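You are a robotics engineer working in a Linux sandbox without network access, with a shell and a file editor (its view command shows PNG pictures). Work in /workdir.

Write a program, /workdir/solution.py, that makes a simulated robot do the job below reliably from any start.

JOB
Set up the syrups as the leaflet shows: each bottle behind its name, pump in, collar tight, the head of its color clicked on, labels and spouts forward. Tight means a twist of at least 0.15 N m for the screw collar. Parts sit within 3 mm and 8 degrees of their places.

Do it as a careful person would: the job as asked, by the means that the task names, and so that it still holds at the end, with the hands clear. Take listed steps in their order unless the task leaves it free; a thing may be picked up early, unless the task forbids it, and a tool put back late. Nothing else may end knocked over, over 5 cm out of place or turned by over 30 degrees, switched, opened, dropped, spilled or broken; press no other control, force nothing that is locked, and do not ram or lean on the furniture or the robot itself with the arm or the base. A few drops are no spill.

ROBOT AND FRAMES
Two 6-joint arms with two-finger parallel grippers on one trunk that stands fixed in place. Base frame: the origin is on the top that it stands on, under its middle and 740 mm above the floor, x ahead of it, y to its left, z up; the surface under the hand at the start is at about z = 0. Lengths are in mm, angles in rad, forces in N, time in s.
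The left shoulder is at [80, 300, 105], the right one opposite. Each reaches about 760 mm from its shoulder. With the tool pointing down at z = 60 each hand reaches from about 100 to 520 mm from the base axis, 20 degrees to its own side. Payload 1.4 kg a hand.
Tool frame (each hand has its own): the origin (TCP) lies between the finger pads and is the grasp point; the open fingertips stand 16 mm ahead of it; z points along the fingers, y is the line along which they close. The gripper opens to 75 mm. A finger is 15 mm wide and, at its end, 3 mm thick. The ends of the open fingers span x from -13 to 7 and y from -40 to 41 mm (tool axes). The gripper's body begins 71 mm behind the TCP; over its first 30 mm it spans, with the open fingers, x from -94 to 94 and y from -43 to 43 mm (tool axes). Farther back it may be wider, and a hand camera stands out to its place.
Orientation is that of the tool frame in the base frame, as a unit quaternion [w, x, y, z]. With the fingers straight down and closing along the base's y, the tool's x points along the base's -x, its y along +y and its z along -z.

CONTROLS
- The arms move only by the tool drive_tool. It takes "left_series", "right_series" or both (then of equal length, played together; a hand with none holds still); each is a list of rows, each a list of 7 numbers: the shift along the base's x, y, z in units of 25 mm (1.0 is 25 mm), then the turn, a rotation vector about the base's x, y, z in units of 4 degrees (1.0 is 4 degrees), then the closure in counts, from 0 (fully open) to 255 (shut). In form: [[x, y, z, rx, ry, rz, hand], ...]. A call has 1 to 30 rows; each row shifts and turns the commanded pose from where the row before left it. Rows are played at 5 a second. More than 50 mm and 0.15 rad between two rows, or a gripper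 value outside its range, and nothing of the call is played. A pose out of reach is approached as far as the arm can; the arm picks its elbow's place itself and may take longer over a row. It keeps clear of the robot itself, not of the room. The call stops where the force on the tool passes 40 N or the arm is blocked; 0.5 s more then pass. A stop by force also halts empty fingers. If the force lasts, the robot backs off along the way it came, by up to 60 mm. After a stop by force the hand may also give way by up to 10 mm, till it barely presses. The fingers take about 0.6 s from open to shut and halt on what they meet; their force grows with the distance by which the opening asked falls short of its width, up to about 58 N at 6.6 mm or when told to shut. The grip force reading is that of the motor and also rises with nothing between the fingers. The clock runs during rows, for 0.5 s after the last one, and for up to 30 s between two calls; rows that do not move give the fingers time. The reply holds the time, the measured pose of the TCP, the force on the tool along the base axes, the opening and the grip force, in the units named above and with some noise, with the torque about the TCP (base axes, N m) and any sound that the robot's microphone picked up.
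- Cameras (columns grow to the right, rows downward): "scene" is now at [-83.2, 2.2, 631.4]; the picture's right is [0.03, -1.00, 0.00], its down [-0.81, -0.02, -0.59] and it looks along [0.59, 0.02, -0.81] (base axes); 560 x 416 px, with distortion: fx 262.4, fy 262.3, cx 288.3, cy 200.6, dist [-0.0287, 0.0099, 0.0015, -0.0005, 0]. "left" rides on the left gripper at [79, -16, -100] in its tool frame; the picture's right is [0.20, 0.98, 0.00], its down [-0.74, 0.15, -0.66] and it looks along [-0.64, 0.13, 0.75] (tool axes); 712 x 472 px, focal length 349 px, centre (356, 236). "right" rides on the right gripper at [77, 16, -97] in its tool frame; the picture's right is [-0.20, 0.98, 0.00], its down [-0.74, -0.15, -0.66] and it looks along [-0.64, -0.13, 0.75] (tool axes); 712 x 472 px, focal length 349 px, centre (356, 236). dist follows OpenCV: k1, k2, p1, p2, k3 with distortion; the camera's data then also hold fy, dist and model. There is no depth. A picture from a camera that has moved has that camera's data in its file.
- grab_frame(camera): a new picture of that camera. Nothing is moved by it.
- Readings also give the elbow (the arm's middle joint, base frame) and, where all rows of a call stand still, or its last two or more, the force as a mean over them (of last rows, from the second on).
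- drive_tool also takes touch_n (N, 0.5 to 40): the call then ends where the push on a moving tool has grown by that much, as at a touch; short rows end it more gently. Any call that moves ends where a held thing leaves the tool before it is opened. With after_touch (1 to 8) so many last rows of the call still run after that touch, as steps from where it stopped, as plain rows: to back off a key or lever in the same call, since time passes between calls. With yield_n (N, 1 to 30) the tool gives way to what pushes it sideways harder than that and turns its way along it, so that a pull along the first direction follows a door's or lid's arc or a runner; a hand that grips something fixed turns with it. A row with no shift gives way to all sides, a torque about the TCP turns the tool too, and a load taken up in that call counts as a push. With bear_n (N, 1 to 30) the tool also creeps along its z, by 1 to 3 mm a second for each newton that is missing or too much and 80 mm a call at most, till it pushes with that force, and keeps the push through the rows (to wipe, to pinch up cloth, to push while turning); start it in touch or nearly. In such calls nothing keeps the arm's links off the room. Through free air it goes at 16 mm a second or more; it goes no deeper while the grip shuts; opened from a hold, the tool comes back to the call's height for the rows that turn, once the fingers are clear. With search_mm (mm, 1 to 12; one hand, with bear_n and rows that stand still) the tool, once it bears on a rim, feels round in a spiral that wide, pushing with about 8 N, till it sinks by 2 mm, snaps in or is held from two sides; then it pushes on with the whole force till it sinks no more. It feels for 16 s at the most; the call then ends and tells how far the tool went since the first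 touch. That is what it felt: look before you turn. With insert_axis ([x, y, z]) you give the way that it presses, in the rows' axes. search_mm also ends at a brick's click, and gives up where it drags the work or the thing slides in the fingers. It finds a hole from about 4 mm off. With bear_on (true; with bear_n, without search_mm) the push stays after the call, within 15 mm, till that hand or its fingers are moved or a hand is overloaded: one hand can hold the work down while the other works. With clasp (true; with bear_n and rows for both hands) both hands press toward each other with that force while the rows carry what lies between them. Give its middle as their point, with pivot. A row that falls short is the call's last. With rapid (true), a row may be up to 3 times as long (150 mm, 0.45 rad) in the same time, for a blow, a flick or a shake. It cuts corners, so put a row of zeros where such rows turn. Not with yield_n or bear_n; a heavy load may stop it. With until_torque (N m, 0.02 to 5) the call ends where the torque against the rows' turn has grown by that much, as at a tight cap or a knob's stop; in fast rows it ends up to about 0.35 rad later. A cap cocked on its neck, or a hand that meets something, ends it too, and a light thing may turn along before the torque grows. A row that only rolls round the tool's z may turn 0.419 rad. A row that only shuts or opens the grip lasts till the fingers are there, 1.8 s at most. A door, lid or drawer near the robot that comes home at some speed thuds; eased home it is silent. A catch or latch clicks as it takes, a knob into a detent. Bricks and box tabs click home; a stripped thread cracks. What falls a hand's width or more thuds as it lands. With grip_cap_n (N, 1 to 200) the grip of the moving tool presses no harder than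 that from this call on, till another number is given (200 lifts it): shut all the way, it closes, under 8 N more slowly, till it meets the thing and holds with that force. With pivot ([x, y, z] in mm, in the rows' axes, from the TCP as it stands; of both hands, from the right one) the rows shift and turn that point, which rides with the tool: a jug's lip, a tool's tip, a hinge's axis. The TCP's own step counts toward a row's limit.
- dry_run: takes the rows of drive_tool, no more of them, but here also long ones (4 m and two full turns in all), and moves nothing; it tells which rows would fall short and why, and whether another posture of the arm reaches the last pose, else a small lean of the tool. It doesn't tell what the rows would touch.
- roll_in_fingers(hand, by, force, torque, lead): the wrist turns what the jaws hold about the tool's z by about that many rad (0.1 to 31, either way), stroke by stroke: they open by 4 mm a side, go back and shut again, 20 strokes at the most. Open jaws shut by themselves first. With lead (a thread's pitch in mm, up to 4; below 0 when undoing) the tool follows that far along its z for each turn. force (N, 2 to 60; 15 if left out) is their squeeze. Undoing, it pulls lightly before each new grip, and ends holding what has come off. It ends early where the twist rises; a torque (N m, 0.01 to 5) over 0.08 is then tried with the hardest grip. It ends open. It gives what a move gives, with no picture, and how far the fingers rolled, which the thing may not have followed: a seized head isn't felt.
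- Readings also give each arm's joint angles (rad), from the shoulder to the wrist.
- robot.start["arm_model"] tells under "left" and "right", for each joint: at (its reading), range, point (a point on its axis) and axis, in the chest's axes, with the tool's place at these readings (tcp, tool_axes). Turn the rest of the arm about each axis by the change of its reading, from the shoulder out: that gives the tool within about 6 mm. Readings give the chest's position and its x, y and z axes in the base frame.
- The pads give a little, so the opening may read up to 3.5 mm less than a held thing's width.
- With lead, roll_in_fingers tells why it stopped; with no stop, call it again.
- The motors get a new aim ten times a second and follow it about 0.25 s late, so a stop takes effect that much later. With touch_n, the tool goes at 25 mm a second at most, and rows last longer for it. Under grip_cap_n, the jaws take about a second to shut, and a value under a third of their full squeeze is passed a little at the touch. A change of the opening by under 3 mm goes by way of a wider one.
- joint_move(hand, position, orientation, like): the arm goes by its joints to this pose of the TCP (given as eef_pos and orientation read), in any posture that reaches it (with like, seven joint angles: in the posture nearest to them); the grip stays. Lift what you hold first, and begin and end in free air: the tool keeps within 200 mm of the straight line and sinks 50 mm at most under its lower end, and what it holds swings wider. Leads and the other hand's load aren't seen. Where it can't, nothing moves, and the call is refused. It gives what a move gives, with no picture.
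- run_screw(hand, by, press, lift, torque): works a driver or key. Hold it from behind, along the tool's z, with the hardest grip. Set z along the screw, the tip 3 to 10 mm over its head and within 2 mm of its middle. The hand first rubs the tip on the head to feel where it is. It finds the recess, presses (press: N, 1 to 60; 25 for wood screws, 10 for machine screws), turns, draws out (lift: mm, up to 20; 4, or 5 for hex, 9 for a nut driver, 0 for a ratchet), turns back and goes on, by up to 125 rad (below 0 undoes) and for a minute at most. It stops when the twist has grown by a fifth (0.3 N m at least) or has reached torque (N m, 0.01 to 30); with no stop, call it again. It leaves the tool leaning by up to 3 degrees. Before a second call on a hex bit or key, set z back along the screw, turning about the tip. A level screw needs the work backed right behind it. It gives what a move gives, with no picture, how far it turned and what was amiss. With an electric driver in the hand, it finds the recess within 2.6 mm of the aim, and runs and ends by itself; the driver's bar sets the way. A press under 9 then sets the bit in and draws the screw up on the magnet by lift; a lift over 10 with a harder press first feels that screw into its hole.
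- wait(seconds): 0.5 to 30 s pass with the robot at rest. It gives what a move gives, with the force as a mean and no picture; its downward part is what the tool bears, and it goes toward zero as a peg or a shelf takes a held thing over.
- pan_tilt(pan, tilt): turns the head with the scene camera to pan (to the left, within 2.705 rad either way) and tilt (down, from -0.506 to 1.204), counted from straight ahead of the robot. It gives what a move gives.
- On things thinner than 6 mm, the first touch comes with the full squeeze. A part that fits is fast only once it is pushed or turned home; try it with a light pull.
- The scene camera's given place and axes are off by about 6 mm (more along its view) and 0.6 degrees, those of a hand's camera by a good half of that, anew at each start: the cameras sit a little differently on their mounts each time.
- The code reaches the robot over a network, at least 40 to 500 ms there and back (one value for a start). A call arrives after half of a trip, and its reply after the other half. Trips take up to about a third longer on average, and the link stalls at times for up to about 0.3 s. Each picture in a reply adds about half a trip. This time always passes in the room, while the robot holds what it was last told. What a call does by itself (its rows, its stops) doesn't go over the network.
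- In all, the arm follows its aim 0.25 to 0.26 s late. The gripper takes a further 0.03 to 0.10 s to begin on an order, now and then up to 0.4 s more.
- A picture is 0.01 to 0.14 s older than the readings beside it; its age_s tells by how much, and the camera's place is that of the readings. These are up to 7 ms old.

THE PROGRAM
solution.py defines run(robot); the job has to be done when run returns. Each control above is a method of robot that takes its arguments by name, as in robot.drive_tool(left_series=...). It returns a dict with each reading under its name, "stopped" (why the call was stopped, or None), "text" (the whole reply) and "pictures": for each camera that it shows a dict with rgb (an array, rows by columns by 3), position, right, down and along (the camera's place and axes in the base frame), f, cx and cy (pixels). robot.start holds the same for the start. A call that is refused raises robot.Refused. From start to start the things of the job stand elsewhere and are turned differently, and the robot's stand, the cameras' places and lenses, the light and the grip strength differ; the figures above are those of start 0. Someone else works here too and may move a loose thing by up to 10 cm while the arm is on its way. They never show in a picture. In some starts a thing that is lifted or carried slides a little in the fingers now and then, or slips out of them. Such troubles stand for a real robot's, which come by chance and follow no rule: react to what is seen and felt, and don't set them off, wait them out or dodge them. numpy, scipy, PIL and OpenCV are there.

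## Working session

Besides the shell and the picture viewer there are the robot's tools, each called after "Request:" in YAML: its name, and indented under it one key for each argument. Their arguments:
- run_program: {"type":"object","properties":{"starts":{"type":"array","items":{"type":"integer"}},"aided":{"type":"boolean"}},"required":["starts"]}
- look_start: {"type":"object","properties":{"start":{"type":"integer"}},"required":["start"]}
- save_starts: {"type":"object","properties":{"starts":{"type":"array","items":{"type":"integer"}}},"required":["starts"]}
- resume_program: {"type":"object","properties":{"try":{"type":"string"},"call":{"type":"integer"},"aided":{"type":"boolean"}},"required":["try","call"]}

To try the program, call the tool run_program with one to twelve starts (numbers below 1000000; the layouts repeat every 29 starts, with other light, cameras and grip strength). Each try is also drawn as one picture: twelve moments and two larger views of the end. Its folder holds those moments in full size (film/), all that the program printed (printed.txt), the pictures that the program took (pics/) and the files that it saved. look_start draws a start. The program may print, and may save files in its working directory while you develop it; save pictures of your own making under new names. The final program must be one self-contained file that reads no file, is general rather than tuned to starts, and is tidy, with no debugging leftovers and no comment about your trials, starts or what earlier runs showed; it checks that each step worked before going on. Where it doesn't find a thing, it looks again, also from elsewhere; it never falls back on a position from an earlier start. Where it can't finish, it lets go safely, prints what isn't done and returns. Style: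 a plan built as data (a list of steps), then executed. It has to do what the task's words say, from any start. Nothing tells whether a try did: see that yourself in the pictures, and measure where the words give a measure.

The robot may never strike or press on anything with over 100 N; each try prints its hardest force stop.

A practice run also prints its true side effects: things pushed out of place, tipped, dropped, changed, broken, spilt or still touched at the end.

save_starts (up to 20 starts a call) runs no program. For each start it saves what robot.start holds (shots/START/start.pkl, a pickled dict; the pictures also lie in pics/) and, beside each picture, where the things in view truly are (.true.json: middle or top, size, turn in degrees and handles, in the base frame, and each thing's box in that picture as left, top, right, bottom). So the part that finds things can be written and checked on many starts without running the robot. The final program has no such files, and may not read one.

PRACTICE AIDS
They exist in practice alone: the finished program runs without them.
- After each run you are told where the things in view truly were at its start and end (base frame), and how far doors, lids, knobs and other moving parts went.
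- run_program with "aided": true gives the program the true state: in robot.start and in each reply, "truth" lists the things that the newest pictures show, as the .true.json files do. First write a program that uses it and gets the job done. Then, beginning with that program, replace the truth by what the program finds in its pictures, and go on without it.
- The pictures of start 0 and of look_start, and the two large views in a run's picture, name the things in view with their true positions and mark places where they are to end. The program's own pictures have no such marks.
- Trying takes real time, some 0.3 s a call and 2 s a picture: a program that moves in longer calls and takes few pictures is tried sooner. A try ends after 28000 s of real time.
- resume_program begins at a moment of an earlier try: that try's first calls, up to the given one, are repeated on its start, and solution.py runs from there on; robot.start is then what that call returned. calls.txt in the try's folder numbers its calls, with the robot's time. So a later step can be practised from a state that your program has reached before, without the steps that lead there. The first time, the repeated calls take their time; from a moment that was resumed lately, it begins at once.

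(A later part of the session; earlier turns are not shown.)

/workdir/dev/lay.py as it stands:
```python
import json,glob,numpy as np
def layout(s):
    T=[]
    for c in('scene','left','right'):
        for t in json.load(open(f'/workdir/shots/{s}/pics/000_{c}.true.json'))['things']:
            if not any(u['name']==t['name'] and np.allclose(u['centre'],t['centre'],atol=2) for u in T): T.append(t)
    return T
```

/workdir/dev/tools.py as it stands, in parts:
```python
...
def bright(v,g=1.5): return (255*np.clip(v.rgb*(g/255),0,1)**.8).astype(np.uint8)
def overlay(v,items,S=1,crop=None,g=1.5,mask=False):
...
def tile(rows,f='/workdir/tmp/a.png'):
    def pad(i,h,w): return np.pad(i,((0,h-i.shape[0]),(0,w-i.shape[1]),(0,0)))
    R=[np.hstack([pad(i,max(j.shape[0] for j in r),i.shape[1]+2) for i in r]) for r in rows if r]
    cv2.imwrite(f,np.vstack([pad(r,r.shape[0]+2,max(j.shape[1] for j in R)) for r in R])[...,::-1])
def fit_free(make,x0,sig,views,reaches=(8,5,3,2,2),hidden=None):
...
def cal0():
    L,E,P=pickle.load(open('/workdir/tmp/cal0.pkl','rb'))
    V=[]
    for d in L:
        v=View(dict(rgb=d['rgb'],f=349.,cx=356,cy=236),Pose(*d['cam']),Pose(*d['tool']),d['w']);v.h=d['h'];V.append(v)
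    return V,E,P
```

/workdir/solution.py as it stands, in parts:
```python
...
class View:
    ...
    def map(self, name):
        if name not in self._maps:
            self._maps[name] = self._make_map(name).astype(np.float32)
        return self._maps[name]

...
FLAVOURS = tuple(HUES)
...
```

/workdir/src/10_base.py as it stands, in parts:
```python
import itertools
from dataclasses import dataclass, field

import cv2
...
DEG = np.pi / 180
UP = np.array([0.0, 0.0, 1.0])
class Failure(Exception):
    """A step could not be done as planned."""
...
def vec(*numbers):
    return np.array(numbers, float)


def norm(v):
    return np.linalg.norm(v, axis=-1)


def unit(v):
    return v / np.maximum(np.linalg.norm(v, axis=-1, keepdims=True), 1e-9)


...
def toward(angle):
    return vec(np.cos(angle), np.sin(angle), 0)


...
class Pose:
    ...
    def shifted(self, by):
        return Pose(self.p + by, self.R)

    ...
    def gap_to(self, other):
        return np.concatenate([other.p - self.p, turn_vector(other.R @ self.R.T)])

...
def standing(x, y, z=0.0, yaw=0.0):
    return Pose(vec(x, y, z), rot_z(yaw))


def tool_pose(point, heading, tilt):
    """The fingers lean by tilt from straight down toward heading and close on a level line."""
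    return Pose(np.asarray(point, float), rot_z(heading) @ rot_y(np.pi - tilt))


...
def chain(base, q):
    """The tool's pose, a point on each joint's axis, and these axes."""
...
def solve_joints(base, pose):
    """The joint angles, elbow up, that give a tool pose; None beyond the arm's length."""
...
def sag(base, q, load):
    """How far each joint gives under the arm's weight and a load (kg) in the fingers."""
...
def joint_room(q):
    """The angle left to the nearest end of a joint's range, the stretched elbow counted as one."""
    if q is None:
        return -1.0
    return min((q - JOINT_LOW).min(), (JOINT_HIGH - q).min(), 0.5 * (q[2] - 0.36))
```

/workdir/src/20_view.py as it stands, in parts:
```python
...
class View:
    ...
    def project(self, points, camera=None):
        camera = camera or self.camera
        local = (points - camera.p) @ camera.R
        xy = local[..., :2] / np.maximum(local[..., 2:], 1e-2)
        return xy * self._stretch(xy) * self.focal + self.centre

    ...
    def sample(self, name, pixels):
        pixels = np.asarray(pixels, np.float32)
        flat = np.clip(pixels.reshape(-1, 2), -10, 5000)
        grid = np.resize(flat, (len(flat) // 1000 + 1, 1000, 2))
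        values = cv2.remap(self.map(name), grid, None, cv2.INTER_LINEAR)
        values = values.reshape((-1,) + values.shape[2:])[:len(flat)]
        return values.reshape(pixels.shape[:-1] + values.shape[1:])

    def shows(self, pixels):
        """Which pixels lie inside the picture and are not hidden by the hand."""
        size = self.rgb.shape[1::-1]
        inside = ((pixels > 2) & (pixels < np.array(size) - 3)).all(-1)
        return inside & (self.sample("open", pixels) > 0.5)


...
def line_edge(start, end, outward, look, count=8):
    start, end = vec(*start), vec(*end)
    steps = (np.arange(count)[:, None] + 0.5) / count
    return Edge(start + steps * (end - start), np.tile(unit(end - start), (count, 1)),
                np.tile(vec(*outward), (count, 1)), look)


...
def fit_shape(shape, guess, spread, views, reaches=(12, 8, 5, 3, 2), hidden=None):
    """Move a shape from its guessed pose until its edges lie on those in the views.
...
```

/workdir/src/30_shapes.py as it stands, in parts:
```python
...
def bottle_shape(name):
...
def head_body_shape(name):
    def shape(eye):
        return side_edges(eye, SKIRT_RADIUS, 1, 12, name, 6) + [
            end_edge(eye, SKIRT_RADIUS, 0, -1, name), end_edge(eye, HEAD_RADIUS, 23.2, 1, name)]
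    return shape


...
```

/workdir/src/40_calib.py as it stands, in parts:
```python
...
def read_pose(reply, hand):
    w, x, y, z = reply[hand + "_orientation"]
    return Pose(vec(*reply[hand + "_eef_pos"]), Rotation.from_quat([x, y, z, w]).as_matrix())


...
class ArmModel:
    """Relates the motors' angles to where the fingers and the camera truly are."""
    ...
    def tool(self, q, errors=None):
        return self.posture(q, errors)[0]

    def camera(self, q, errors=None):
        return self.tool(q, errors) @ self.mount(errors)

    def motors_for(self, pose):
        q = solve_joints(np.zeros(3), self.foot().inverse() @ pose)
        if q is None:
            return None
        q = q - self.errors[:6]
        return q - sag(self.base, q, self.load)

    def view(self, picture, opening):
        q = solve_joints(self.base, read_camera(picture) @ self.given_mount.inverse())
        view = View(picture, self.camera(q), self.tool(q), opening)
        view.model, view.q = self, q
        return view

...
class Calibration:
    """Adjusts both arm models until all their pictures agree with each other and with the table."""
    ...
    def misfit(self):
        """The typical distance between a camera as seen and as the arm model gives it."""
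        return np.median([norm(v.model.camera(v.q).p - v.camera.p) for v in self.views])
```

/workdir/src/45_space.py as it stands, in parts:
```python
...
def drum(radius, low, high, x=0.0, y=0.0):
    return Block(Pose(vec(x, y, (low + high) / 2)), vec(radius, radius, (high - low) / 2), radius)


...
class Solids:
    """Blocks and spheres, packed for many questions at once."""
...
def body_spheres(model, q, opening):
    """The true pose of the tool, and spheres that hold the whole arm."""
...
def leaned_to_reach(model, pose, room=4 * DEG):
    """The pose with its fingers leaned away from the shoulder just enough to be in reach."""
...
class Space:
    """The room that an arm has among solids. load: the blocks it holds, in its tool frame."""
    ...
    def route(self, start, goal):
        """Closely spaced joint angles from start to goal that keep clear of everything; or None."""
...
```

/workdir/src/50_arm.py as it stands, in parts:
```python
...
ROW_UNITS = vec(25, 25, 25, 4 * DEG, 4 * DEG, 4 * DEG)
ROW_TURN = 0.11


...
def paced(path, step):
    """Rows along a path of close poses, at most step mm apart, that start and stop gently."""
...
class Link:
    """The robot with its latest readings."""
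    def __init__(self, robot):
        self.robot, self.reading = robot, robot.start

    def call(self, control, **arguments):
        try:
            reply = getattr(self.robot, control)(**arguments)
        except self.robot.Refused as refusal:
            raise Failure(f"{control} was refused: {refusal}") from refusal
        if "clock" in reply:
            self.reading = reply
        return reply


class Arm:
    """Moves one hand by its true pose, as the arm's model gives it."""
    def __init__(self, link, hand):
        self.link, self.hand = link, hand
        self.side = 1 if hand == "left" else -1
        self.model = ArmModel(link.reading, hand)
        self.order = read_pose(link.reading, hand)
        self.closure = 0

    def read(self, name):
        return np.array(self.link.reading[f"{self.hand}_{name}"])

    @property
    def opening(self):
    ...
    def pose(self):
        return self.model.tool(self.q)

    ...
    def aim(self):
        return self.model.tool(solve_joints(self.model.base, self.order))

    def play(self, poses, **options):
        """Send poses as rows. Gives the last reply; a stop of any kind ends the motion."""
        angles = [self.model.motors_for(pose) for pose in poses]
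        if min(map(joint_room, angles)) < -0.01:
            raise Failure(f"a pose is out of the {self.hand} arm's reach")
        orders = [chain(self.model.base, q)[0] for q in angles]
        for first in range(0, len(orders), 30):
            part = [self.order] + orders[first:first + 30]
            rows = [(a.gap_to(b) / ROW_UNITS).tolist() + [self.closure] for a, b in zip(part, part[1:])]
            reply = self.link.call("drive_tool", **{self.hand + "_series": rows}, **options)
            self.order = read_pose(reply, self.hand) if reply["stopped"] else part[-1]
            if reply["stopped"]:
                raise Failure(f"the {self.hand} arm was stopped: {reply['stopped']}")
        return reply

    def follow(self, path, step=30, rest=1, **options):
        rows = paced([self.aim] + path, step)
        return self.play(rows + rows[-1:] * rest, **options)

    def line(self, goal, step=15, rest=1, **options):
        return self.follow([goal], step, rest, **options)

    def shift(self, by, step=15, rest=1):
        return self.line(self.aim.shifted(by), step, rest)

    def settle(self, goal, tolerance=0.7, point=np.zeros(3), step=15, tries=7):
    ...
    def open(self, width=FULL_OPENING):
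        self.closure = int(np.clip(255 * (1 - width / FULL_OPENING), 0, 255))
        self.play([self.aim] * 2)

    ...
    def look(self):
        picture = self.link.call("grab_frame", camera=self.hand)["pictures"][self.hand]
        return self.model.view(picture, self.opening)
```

```bash
cd /workdir; python3 - <<'E'
s=open('src/50_arm.py').read()
s=s.replace('''ROW_TURN = 0.11
''','''ROW_TURN = 0.12
STICTION = vec(0.08, 0.05, 0.08, 0.4, 0.4, 0.4) * DEG   # how far a moving joint trails its order
''')
s=s.replace('''        self.robot, self.reading = robot, robot.start
''','''        self.robot, self.reading = robot, robot.start
        self.snaps = 0
''')
s=s.replace('''            self.reading = reply
        return reply
''','''            self.reading = reply
        self.snaps += bool(re.search(r"heard:.*(snap|click)", reply["text"]))
        return reply
''')
s=s.replace('''        self.order = read_pose(link.reading, hand)
        self.closure = 0
''','''        self.closure = 0
        self.take_reading_as_order()

    def take_reading_as_order(self):
        self.order, self.aimed, self.drag = read_pose(self.link.reading, self.hand), self.q, np.zeros(6)
''')
s=s.replace("self.model.tool(solve_joints(self.model.base, self.order))","self.model.tool(self.aimed)")
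a=s.index("    def play(");b=s.index("    def follow(")
s=s[:a]+'''    def _row(self, q):
        self.drag = np.clip(self.drag + (q - self.aimed) / (0.15 * DEG), -1, 1)
        before, self.aimed = self.order, q
        self.order = chain(self.model.base, q + self.drag * STICTION)[0]
        return (before.gap_to(self.order) / ROW_UNITS).tolist() + [self.closure]

    def play(self, poses, **options):
        """Send poses as rows; a stop of any kind ends the motion."""
        angles = [self.model.motors_for(pose) for pose in poses]
        if min(map(joint_room, angles)) < min(0, joint_room(self.aimed) - 0.005):
            raise Failure(f"a pose is out of the {self.hand} arm's reach")
        for first in range(0, len(angles), 30):
            rows = [self._row(q) for q in angles[first:first + 30]]
            reply = self.link.call("drive_tool", **{self.hand + "_series": rows}, **options)
            if reply["stopped"] or "out of reach" in reply["text"]:
                self.take_reading_as_order()
                raise Failure(f"the {self.hand} arm stopped: {reply['stopped'] or 'out of reach'}")

'''+s[b:]
s=s.replace('''    def follow(self, path, step=30, rest=1, **options):
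        rows = paced([self.aim] + path, step)
        return self.play(rows + rows[-1:] * rest, **options)

    def line(self, goal, step=15, rest=1, **options):
        return self.follow([goal], step, rest, **options)

    def shift(self, by, step=15, rest=1):
        return self.line(self.aim.shifted(by), step, rest)
''','''    def follow(self, path, step=30, rest=1):
        rows = paced([self.aim] + path, step)
        self.play(rows + rows[-1:] * rest)

    def line(self, goal, step=15, rest=1):
        self.follow([goal], step, rest)

    def shift(self, by, step=15, rest=1):
        self.line(self.aim.shifted(by), step, rest)
''')
open('src/50_arm.py','w').write(s)
s=open('src/10_base.py').read()
s=s.replace("import itertools\n","import itertools\nimport re\n")
open('src/10_base.py','w').write(s)
s=open('src/40_calib.py').read()
s=s.replace('''        return q - sag(self.base, q, self.load)
''','''        return q - sag(self.base, q - sag(self.base, q, self.load), self.load)
''')
open('src/40_calib.py','w').write(s)
E
cat > dev/spy.py <<'E'
import sys,pickle,time,traceback
def slim(r):
    r=dict(r)
    if r.get('pictures'): r['pictures']={c:dict(p,rgb=cv2.imencode('.png',p['rgb'])[1]) for c,p in r['pictures'].items()}
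    return r
class Spy:
    def __init__(s,robot): s.r=robot;s.start=robot.start;s.Refused=robot.Refused;s.n=0;s.f=open('log.pk','wb');s.put(('start',{},slim(robot.start)))
    def put(s,e): pickle.dump(e,s.f);s.f.flush()
    def __getattr__(s,n):
        def f(**k):
            r=getattr(s.r,n)(**k);s.n+=1;s.put((n,k,slim(r)));s.last=r
            extra=[l for l in r['text'].split('\n') if not l.startswith(('left_','right_','clock','chest','head pan'))and 'allow a turn' not in l]
            if extra and n!='grab_frame': print('   #',s.n,extra)
            return r
        return f
E
cat > dev/s1.py <<'E'
SV=((40,390,0,-85),(55,220,0,-105),(30,170,0,0),(5,200,0,80),(-50,230,0,105),(-52,400,0,75),(-48,400,28,30),(-40,420,58,10),(-62,380,0,-75),(-15,340,0,-90),(0,340,48,-20),(-50,150,0,-10),(-10,160,0,-10))
def run(robot):
    sys.stdout=open("out.txt","w",buffering=1);np.set_printoptions(suppress=True,linewidth=200,precision=1)
    spy=Spy(robot);link=Link(spy);arms=[Arm(link,h) for h in('left','right')]
    def high(a,b,r,t,roll): return leaned_to_reach(a.model,tool_pose(a.model.base*(1,1,0)+r*toward(a.side*b*DEG)+235*UP,a.side*(b+roll)*DEG,t*DEG))
    blocks=[drum(50,0,650,-15),box((100,900),(-900,900),(0,180)),box((480,900),(-900,900),(0,280)),box((-900,900),(690,900),(0,900)),box((-900,900),(-900,-690),(0,900))]
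    def travel(a,p):
        o=arms[a is arms[0]]
        t=time.time();r=Space(a.model,Solids(blocks,body_spheres(o.model,o.q,75)[1]),75).route(a.aimed,a.model.motors_for(p));t=time.time()-t
        a.follow([a.model.tool(q) for q in r],35,2);print(a.hand,len(r),round(t,2),'lag',a.pose.p-a.aim.p,((a.aimed-a.q)/DEG).round(2).tolist(),link.reading['clock'])
    for a in arms:
        p=a.pose;a.follow([leaned_to_reach(a.model,p.shifted((z-p.p[2])*UP)) for z in np.linspace(p.p[2],235,5)[1:]],25)
    for a in arms: travel(a,high(a,65,230,0,0))
    link.call('pan_tilt',pan=0,tilt=.95);link.call('grab_frame',camera='scene')
    for a in arms:
        for v in SV: travel(a,high(a,*v));a.look()
        travel(a,high(a,65,230,0,0))
    link.call('grab_frame',camera='scene')
E
cat src/*.py dev/spy.py dev/s1.py > solution.py; python3 -c "import solution"
```

```text
(no output)
```

Request:
run_program:
  starts: [3]
  aided: true

```text
start 3: the program ran to its end; ended at 108 s after 61 calls; force stops 0; side effects: none; picture: runs/018_start3/film.png
truly, at the start (base frame, mm): lemon syrup bottle middle [540.0, 361.0, 78.0], turned -71.0 degrees; syrup pump middle [573.0, -323.0, 94.0], turned -94.0 degrees; raspberry syrup bottle middle [396.0, 218.0, 78.0], turned -114.0 degrees; syrup pump middle [570.0, -373.0, 94.0], turned -94.0 degrees; mint syrup bottle middle [503.0, 95.0, 78.0], turned -83.0 degrees; syrup pump middle [566.0, -423.0, 94.0], turned -94.0 degrees; lavender syrup bottle middle [386.0, 135.0, 78.0], turned 73.0 degrees; syrup pump middle [563.0, -473.0, 94.0], turned -94.0 degrees; screw collar middle [313.0, -310.0, 10.0], turned -119.0 degrees; pump head middle [236.0, -136.0, 12.0], turned -33.0 degrees; screw collar middle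 [428.0, -306.0, 10.0], turned -76.0 degrees; pump head middle [245.0, 57.0, 12.0], turned -74.0 degrees; pump head middle [227.0, -253.0, 12.0], turned -20.0 degrees; screw collar middle [422.0, -461.0, 10.0], turned -100.0 degrees; pump head middle [247.0, -20.0, 12.0], turned -118.0 degrees; drying stand middle [568.0, -398.0, 68.0], turned -94.0 degrees
truly, at the end (base frame, mm): lemon syrup bottle middle [540.0, 361.0, 78.0], turned -71.0 degrees; syrup pump middle [573.0, -323.0, 94.0], turned -94.0 degrees; raspberry syrup bottle middle [396.0, 218.0, 78.0], turned -114.0 degrees; syrup pump middle [570.0, -373.0, 94.0], turned -94.0 degrees; mint syrup bottle middle [503.0, 95.0, 78.0], turned -83.0 degrees; syrup pump middle [566.0, -423.0, 94.0], turned -94.0 degrees; lavender syrup bottle middle [386.0, 135.0, 78.0], turned 73.0 degrees; syrup pump middle [563.0, -473.0, 94.0], turned -94.0 degrees; screw collar middle [313.0, -310.0, 10.0], turned -119.0 degrees; pump head middle [236.0, -136.0, 12.0], turned -33.0 degrees; screw collar middle [428.0, -306.0, 10.0], turned -76.0 degrees; pump head middle [245.0, 57.0, 12.0], turned -74.0 degrees; screw collar middle [287.0, -455.0, 10.0], turned -120.0 degrees; pump head middle [227.0, -253.0, 12.0], turned -20.0 degrees; screw collar middle [422.0, -461.0, 10.0], turned -100.0 degrees; pump head middle [247.0, -20.0, 12.0], turned -118.0 degrees
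```

```bash
cd /workdir; cat runs/018*/out.txt
```

```text
left 39 0.02 lag [-2.9 -0.7 -0.7] [0.04, -0.12, 0.01, -0.51, 0.93, 0.26] 8.0
right 39 0.02 lag [-0.5  0.1  0.4] [-0.13, -0.11, 0.21, -0.24, -0.34, -0.09] 11.6
left 27 0.02 lag [-0.2  0.4  2.6] [-0.04, -0.18, 0.81, -0.47, 0.06, 0.22] 17.4
left 27 0.02 lag [0.4 0.1 2.5] [0.03, -0.46, 0.92, -0.54, -0.01, 0.5] 20.1
left 14 0.01 lag [-1.   2.1  0.4] [-0.62, -0.22, 0.25, -0.19, -0.03, -0.72] 23.9
left 11 0.01 lag [0.1 0.1 1. ] [-0.0, -0.31, 0.48, -0.38, 0.01, -0.01] 27.2
left 31 0.02 lag [-0.9 -0.5 -0.8] [0.32, 0.14, -0.27, 0.12, 0.12, 0.3] 29.9
left 31 0.02 lag [-0.4  0.3  0.9] [0.08, 0.49, -0.52, 0.38, 0.19, 0.32] 32.6
left 8 0.0 lag [-1.9  0.1  0.1] [0.2, 0.18, -0.17, -0.2, 0.11, 0.61] 35.5
left 32 0.01 lag [-0.1  0.7 -1.9] [-0.27, -0.24, 0.23, -0.59, -0.47, 0.29] 37.9
left 32 0.16 lag [-0.7 -0.5  2.5] [0.23, -0.32, 1.0, -0.64, 0.26, 0.36] 42.7
left 25 0.01 lag [-0.7  1.3  0.3] [-0.1, 0.0, 0.11, -0.29, 0.11, 0.24] 46.0
left 28 0.26 lag [-1.1 -0.1 -0. ] [-0.07, -0.05, 0.21, -0.49, -0.11, 0.04] 50.5
left 37 0.02 lag [ 1.2 -0.   0.6] [-0.87, -0.35, 0.32, -0.13, -0.7, -0.87] 53.8
left 22 0.01 lag [-0.5  2.   1.1] [-0.56, 0.01, 0.29, -0.32, -0.04, -0.54] 56.5
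left 44 0.02 lag [-1.4 -0.6 -0.2] [-0.24, 0.09, -0.09, -0.17, -0.04, -0.21] 60.6
right 27 0.01 lag [-1.2  1.4  0.4] [-0.1, 0.29, -0.25, -0.12, -0.05, -0.22] 65.2
right 27 0.02 lag [ 1.6  1.  -1.2] [-0.41, -0.04, -0.22, 0.27, 0.11, -0.73] 67.8
right 14 0.01 lag [ 0.3 -1.3  0.7] [0.31, -0.12, 0.19, 0.06, 0.14, 0.61] 71.7
right 11 0.01 lag [-0.5 -0.1  0.4] [-0.13, -0.26, 0.39, -0.43, -0.24, 0.1] 75.0
right 31 0.02 lag [-2.8  0.2 -0.5] [-0.67, 0.36, -0.27, -0.17, -0.29, -0.62] 77.6
right 31 0.02 lag [-3.3  0.7  0.9] [-0.45, 0.36, -0.28, -0.11, -0.14, -0.56] 80.3
right 8 0.0 lag [-2.3  0.2  2.1] [-0.12, 0.1, 0.41, -0.5, 0.32, -0.24] 83.2
right 32 0.01 lag [-1.3 -0.8 -0.8] [0.04, -0.06, 0.29, -0.8, 0.22, 0.03] 85.7
right 32 0.24 lag [-0.1 -0.3  0.3] [0.02, 0.16, -0.15, 0.14, 0.03, -0.27] 90.6
right 25 0.01 lag [ 1.3 -0.3  2.2] [0.18, -0.6, 1.27, -0.78, 0.1, 0.06] 93.8
right 28 0.24 lag [-2.  -1.  -0.4] [0.18, 0.03, 0.16, -0.71, -0.01, 0.26] 98.3
right 37 0.02 lag [0.8 0.5 0.4] [0.09, -0.25, 0.18, 0.01, 0.04, 0.26] 101.6
right 22 0.02 lag [-1.6 -0.3  1.1] [-0.18, -0.07, 0.41, -0.6, -0.13, 0.07] 104.3
right 44 0.02 lag [-2.2 -0.   2.1] [0.44, -0.27, 0.78, -0.77, 0.07, 0.51] 108.4
```

```bash
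cd /workdir; cat >> dev/tools.py <<'E'
def load(run):
    d=sorted(glob.glob(f'/workdir/runs/{run}'))or sorted(glob.glob(f'/workdir/runs/{run}*'))
    f=open(d[-1]+'/log.pk','rb');L=[]
    while True:
        try: L.append(pickle.load(f))
        except EOFError: return L
def fat(r):
    r=dict(r)
    if r.get('pictures'): r['pictures']={c:dict(p,rgb=cv2.imdecode(p['rgb'],1)) for c,p in r['pictures'].items()}
    return r
def alltruth(L):
    T=[]
    for n,k,r in L[::-1]:
        for t in (r.get('truth')or[]):
            if not any(u['name']==t['name'] and np.allclose(u['centre'],t['centre'],atol=2) for u in T): T.append(t)
    return T
def survey(run):
    L=load(run);st=fat(L[0][2]);M={h:ArmModel(st,h) for h in('left','right')};V=[];S=[]
    for n,k,r in L:
        if 'clock' in r: last=r
        if n=='grab_frame':
            c=k['camera'];p=fat(r)['pictures'][c]
            if c=='scene': S.append(p)
            else: V.append(M[c].view(p,last[c+'_gripper_width']))
    return M,V,S,alltruth(L)
E
cat > tmp/f.py <<'E'
exec(open('/workdir/dev/tools.py').read())
M,V,S,T=survey('018')
t=time.time();C=Calibration(list(M.values()),V);print(len(C.points),'misfit',C.misfit(),time.time()-t)
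for m in M.values(): e=m.errors;print('   ',e[:6]/DEG,e[6:9],e[9:12]/DEG,e[12:15],e[15:]/DEG)
print(np.bincount(C.sightings[:,0].astype(int)))
tile([[cv2.resize(bright(v,1.3)[::-1,::-1],None,fx=.4,fy=.4,interpolation=cv2.INTER_AREA) for v in V[k:k+7]] for k in range(0,26,7)])
E
rm -f tmp/a.png;python3 tmp/f.py
```

```text
525 misfit 0.18153271001569182 6.672513008117676
    [ 0.07  0.43 -0.31 -0.37  0.06  0.34] [-4.36 -0.51 -3.72] [ 0.14 -0.36  0.  ] [-4.19  2.34  1.57] [-0.32  0.13 -0.02]
    [-0.16 -0.61 -0.34 -1.66 -0.3   1.27] [-9.36 -1.23 -3.76] [-0.13  0.42 -0.  ] [-1.41 -2.62 -0.54] [-0.12  0.22  0.2 ]
[  0   0   0   0  36  94  95 116   0  42  56  40  58   0   0  22   0 171 178 279 208   0 174 211 217 187]
```

View /workdir/tmp/a.png

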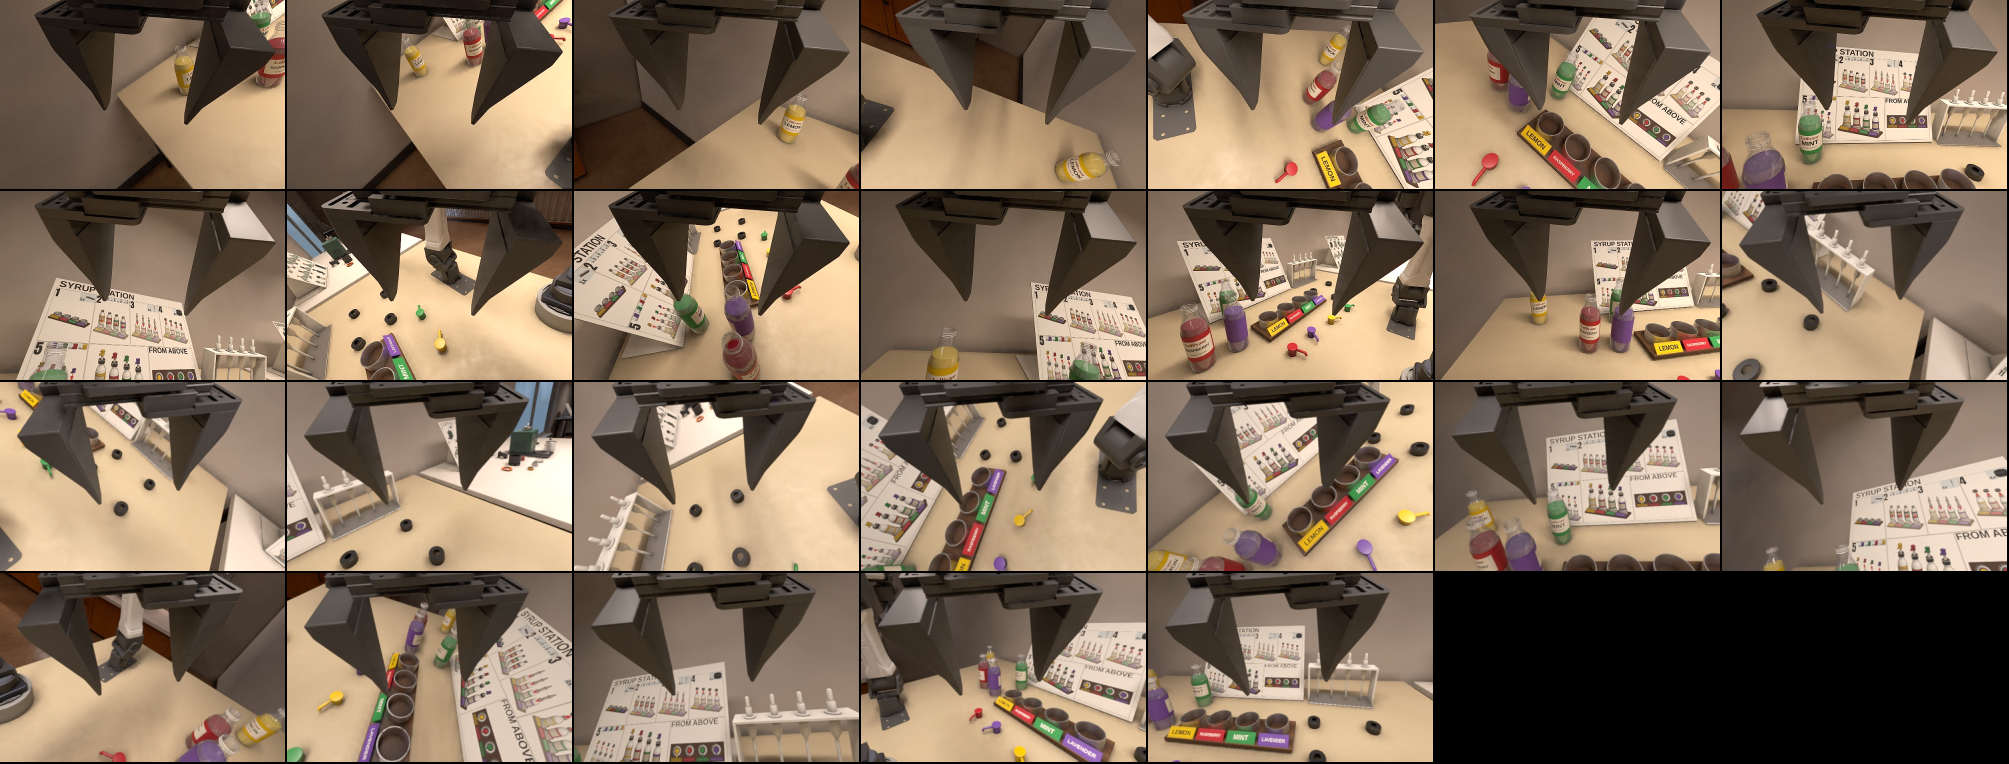

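```bash
cd /workdir; cat > tmp/f.py <<'E'
exec(open('/workdir/dev/tools.py').read());exec(open('dev/lay.py').read())
V,E,P=cal0()
def shiftof(c): return vec(-8.3-0.0057*c[1],6.4+0.006*(c[0]-250)+.001*c[1],0)
rows=[];heads=iter(FLAVOURS);hr=[]
for t in layout(0):
    c=t['centre']+shiftof(t['centre']);yaw=(t['yaw']+90)*DEG
    if 'bottle' in t['name']:
        n=t['name'].split()[0];W=sorted([v for v in V if v.shows(v.project(c[None]))[0]],key=lambda v:norm(v.camera.p-c))[:8]
        p=fit_shape(bottle_shape(n),standing(*c[:2],0,yaw),(3,3,0,0,0,0),W).pose
        a,z=np.meshgrid(np.arange(0,360)*DEG,np.arange(102,28,-.7));pts=p(np.stack([26*np.cos(a),26*np.sin(a),z],-1))
        col=[]
        for v in W[:6:2]:
            cs=(unit(v.camera.p-pts)*unit((pts-p.p)*(1,1,0))).sum(-1)
            im=np.clip(v.sample('smooth',v.project(pts))*1.5*(cs>0)[...,None],0,255).astype(np.uint8);im[:4,::30]=255;im[:,180]=(0,255,255);col.append(im)
        rows.append(np.vstack(col))
    if 'head' in t['name']:
        n=next(heads);c=c+14*toward(yaw);W=sorted([v for v in V if v.shows(v.project(c[None]))[0]],key=lambda v:norm(v.camera.p-c))[:10]
        def mk(x):
            X,Y,yw,r,z0,z1=x
            def shape(eye):
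                a,b=vec(-16,0,z0),vec(-35,0,z1);o=unit(np.cross(b-a,eye-a))
                return head_body_shape(n)(eye)+[line_edge(a+s*r*o,b+s*r*o,s*o,n,8) for s in(1,-1)]
            return shape,standing(X,Y,0,yw*DEG)
        x=fit_free(mk,[*c[:2],yaw/DEG,3,19,18],[2,2,3,1,2,2],W);print(n,x,c,yaw/DEG)
        hr+=[overlay(v,[mk(x)],2.5,(70,60)) for v in W[:4:2]]
tile([rows,hr[:4],hr[4:]])
E
rm -f tmp/a.png;python3 tmp/f.py
```

```text
  support 0.82 med 0.27 lemon [164.67   9.23  -2.96   1.74  16.55  16.98] [165.66   9.13  12.  ] -3.0
  support 0.85 med 0.21 raspberry [153.69 110.57 225.25   3.    18.24  18.03] [154.15 110.15  12.  ] 225.0
  support 0.85 med 0.26 mint [ 197.09 -161.73   93.24    3.06   18.97   18.22] [ 197.   -161.07   12.  ] 93.0
  support 0.85 med 0.32 lavender [212.28  46.27  96.01   3.03  18.59  18.12] [213.09  46.19  12.  ] 96.0
```

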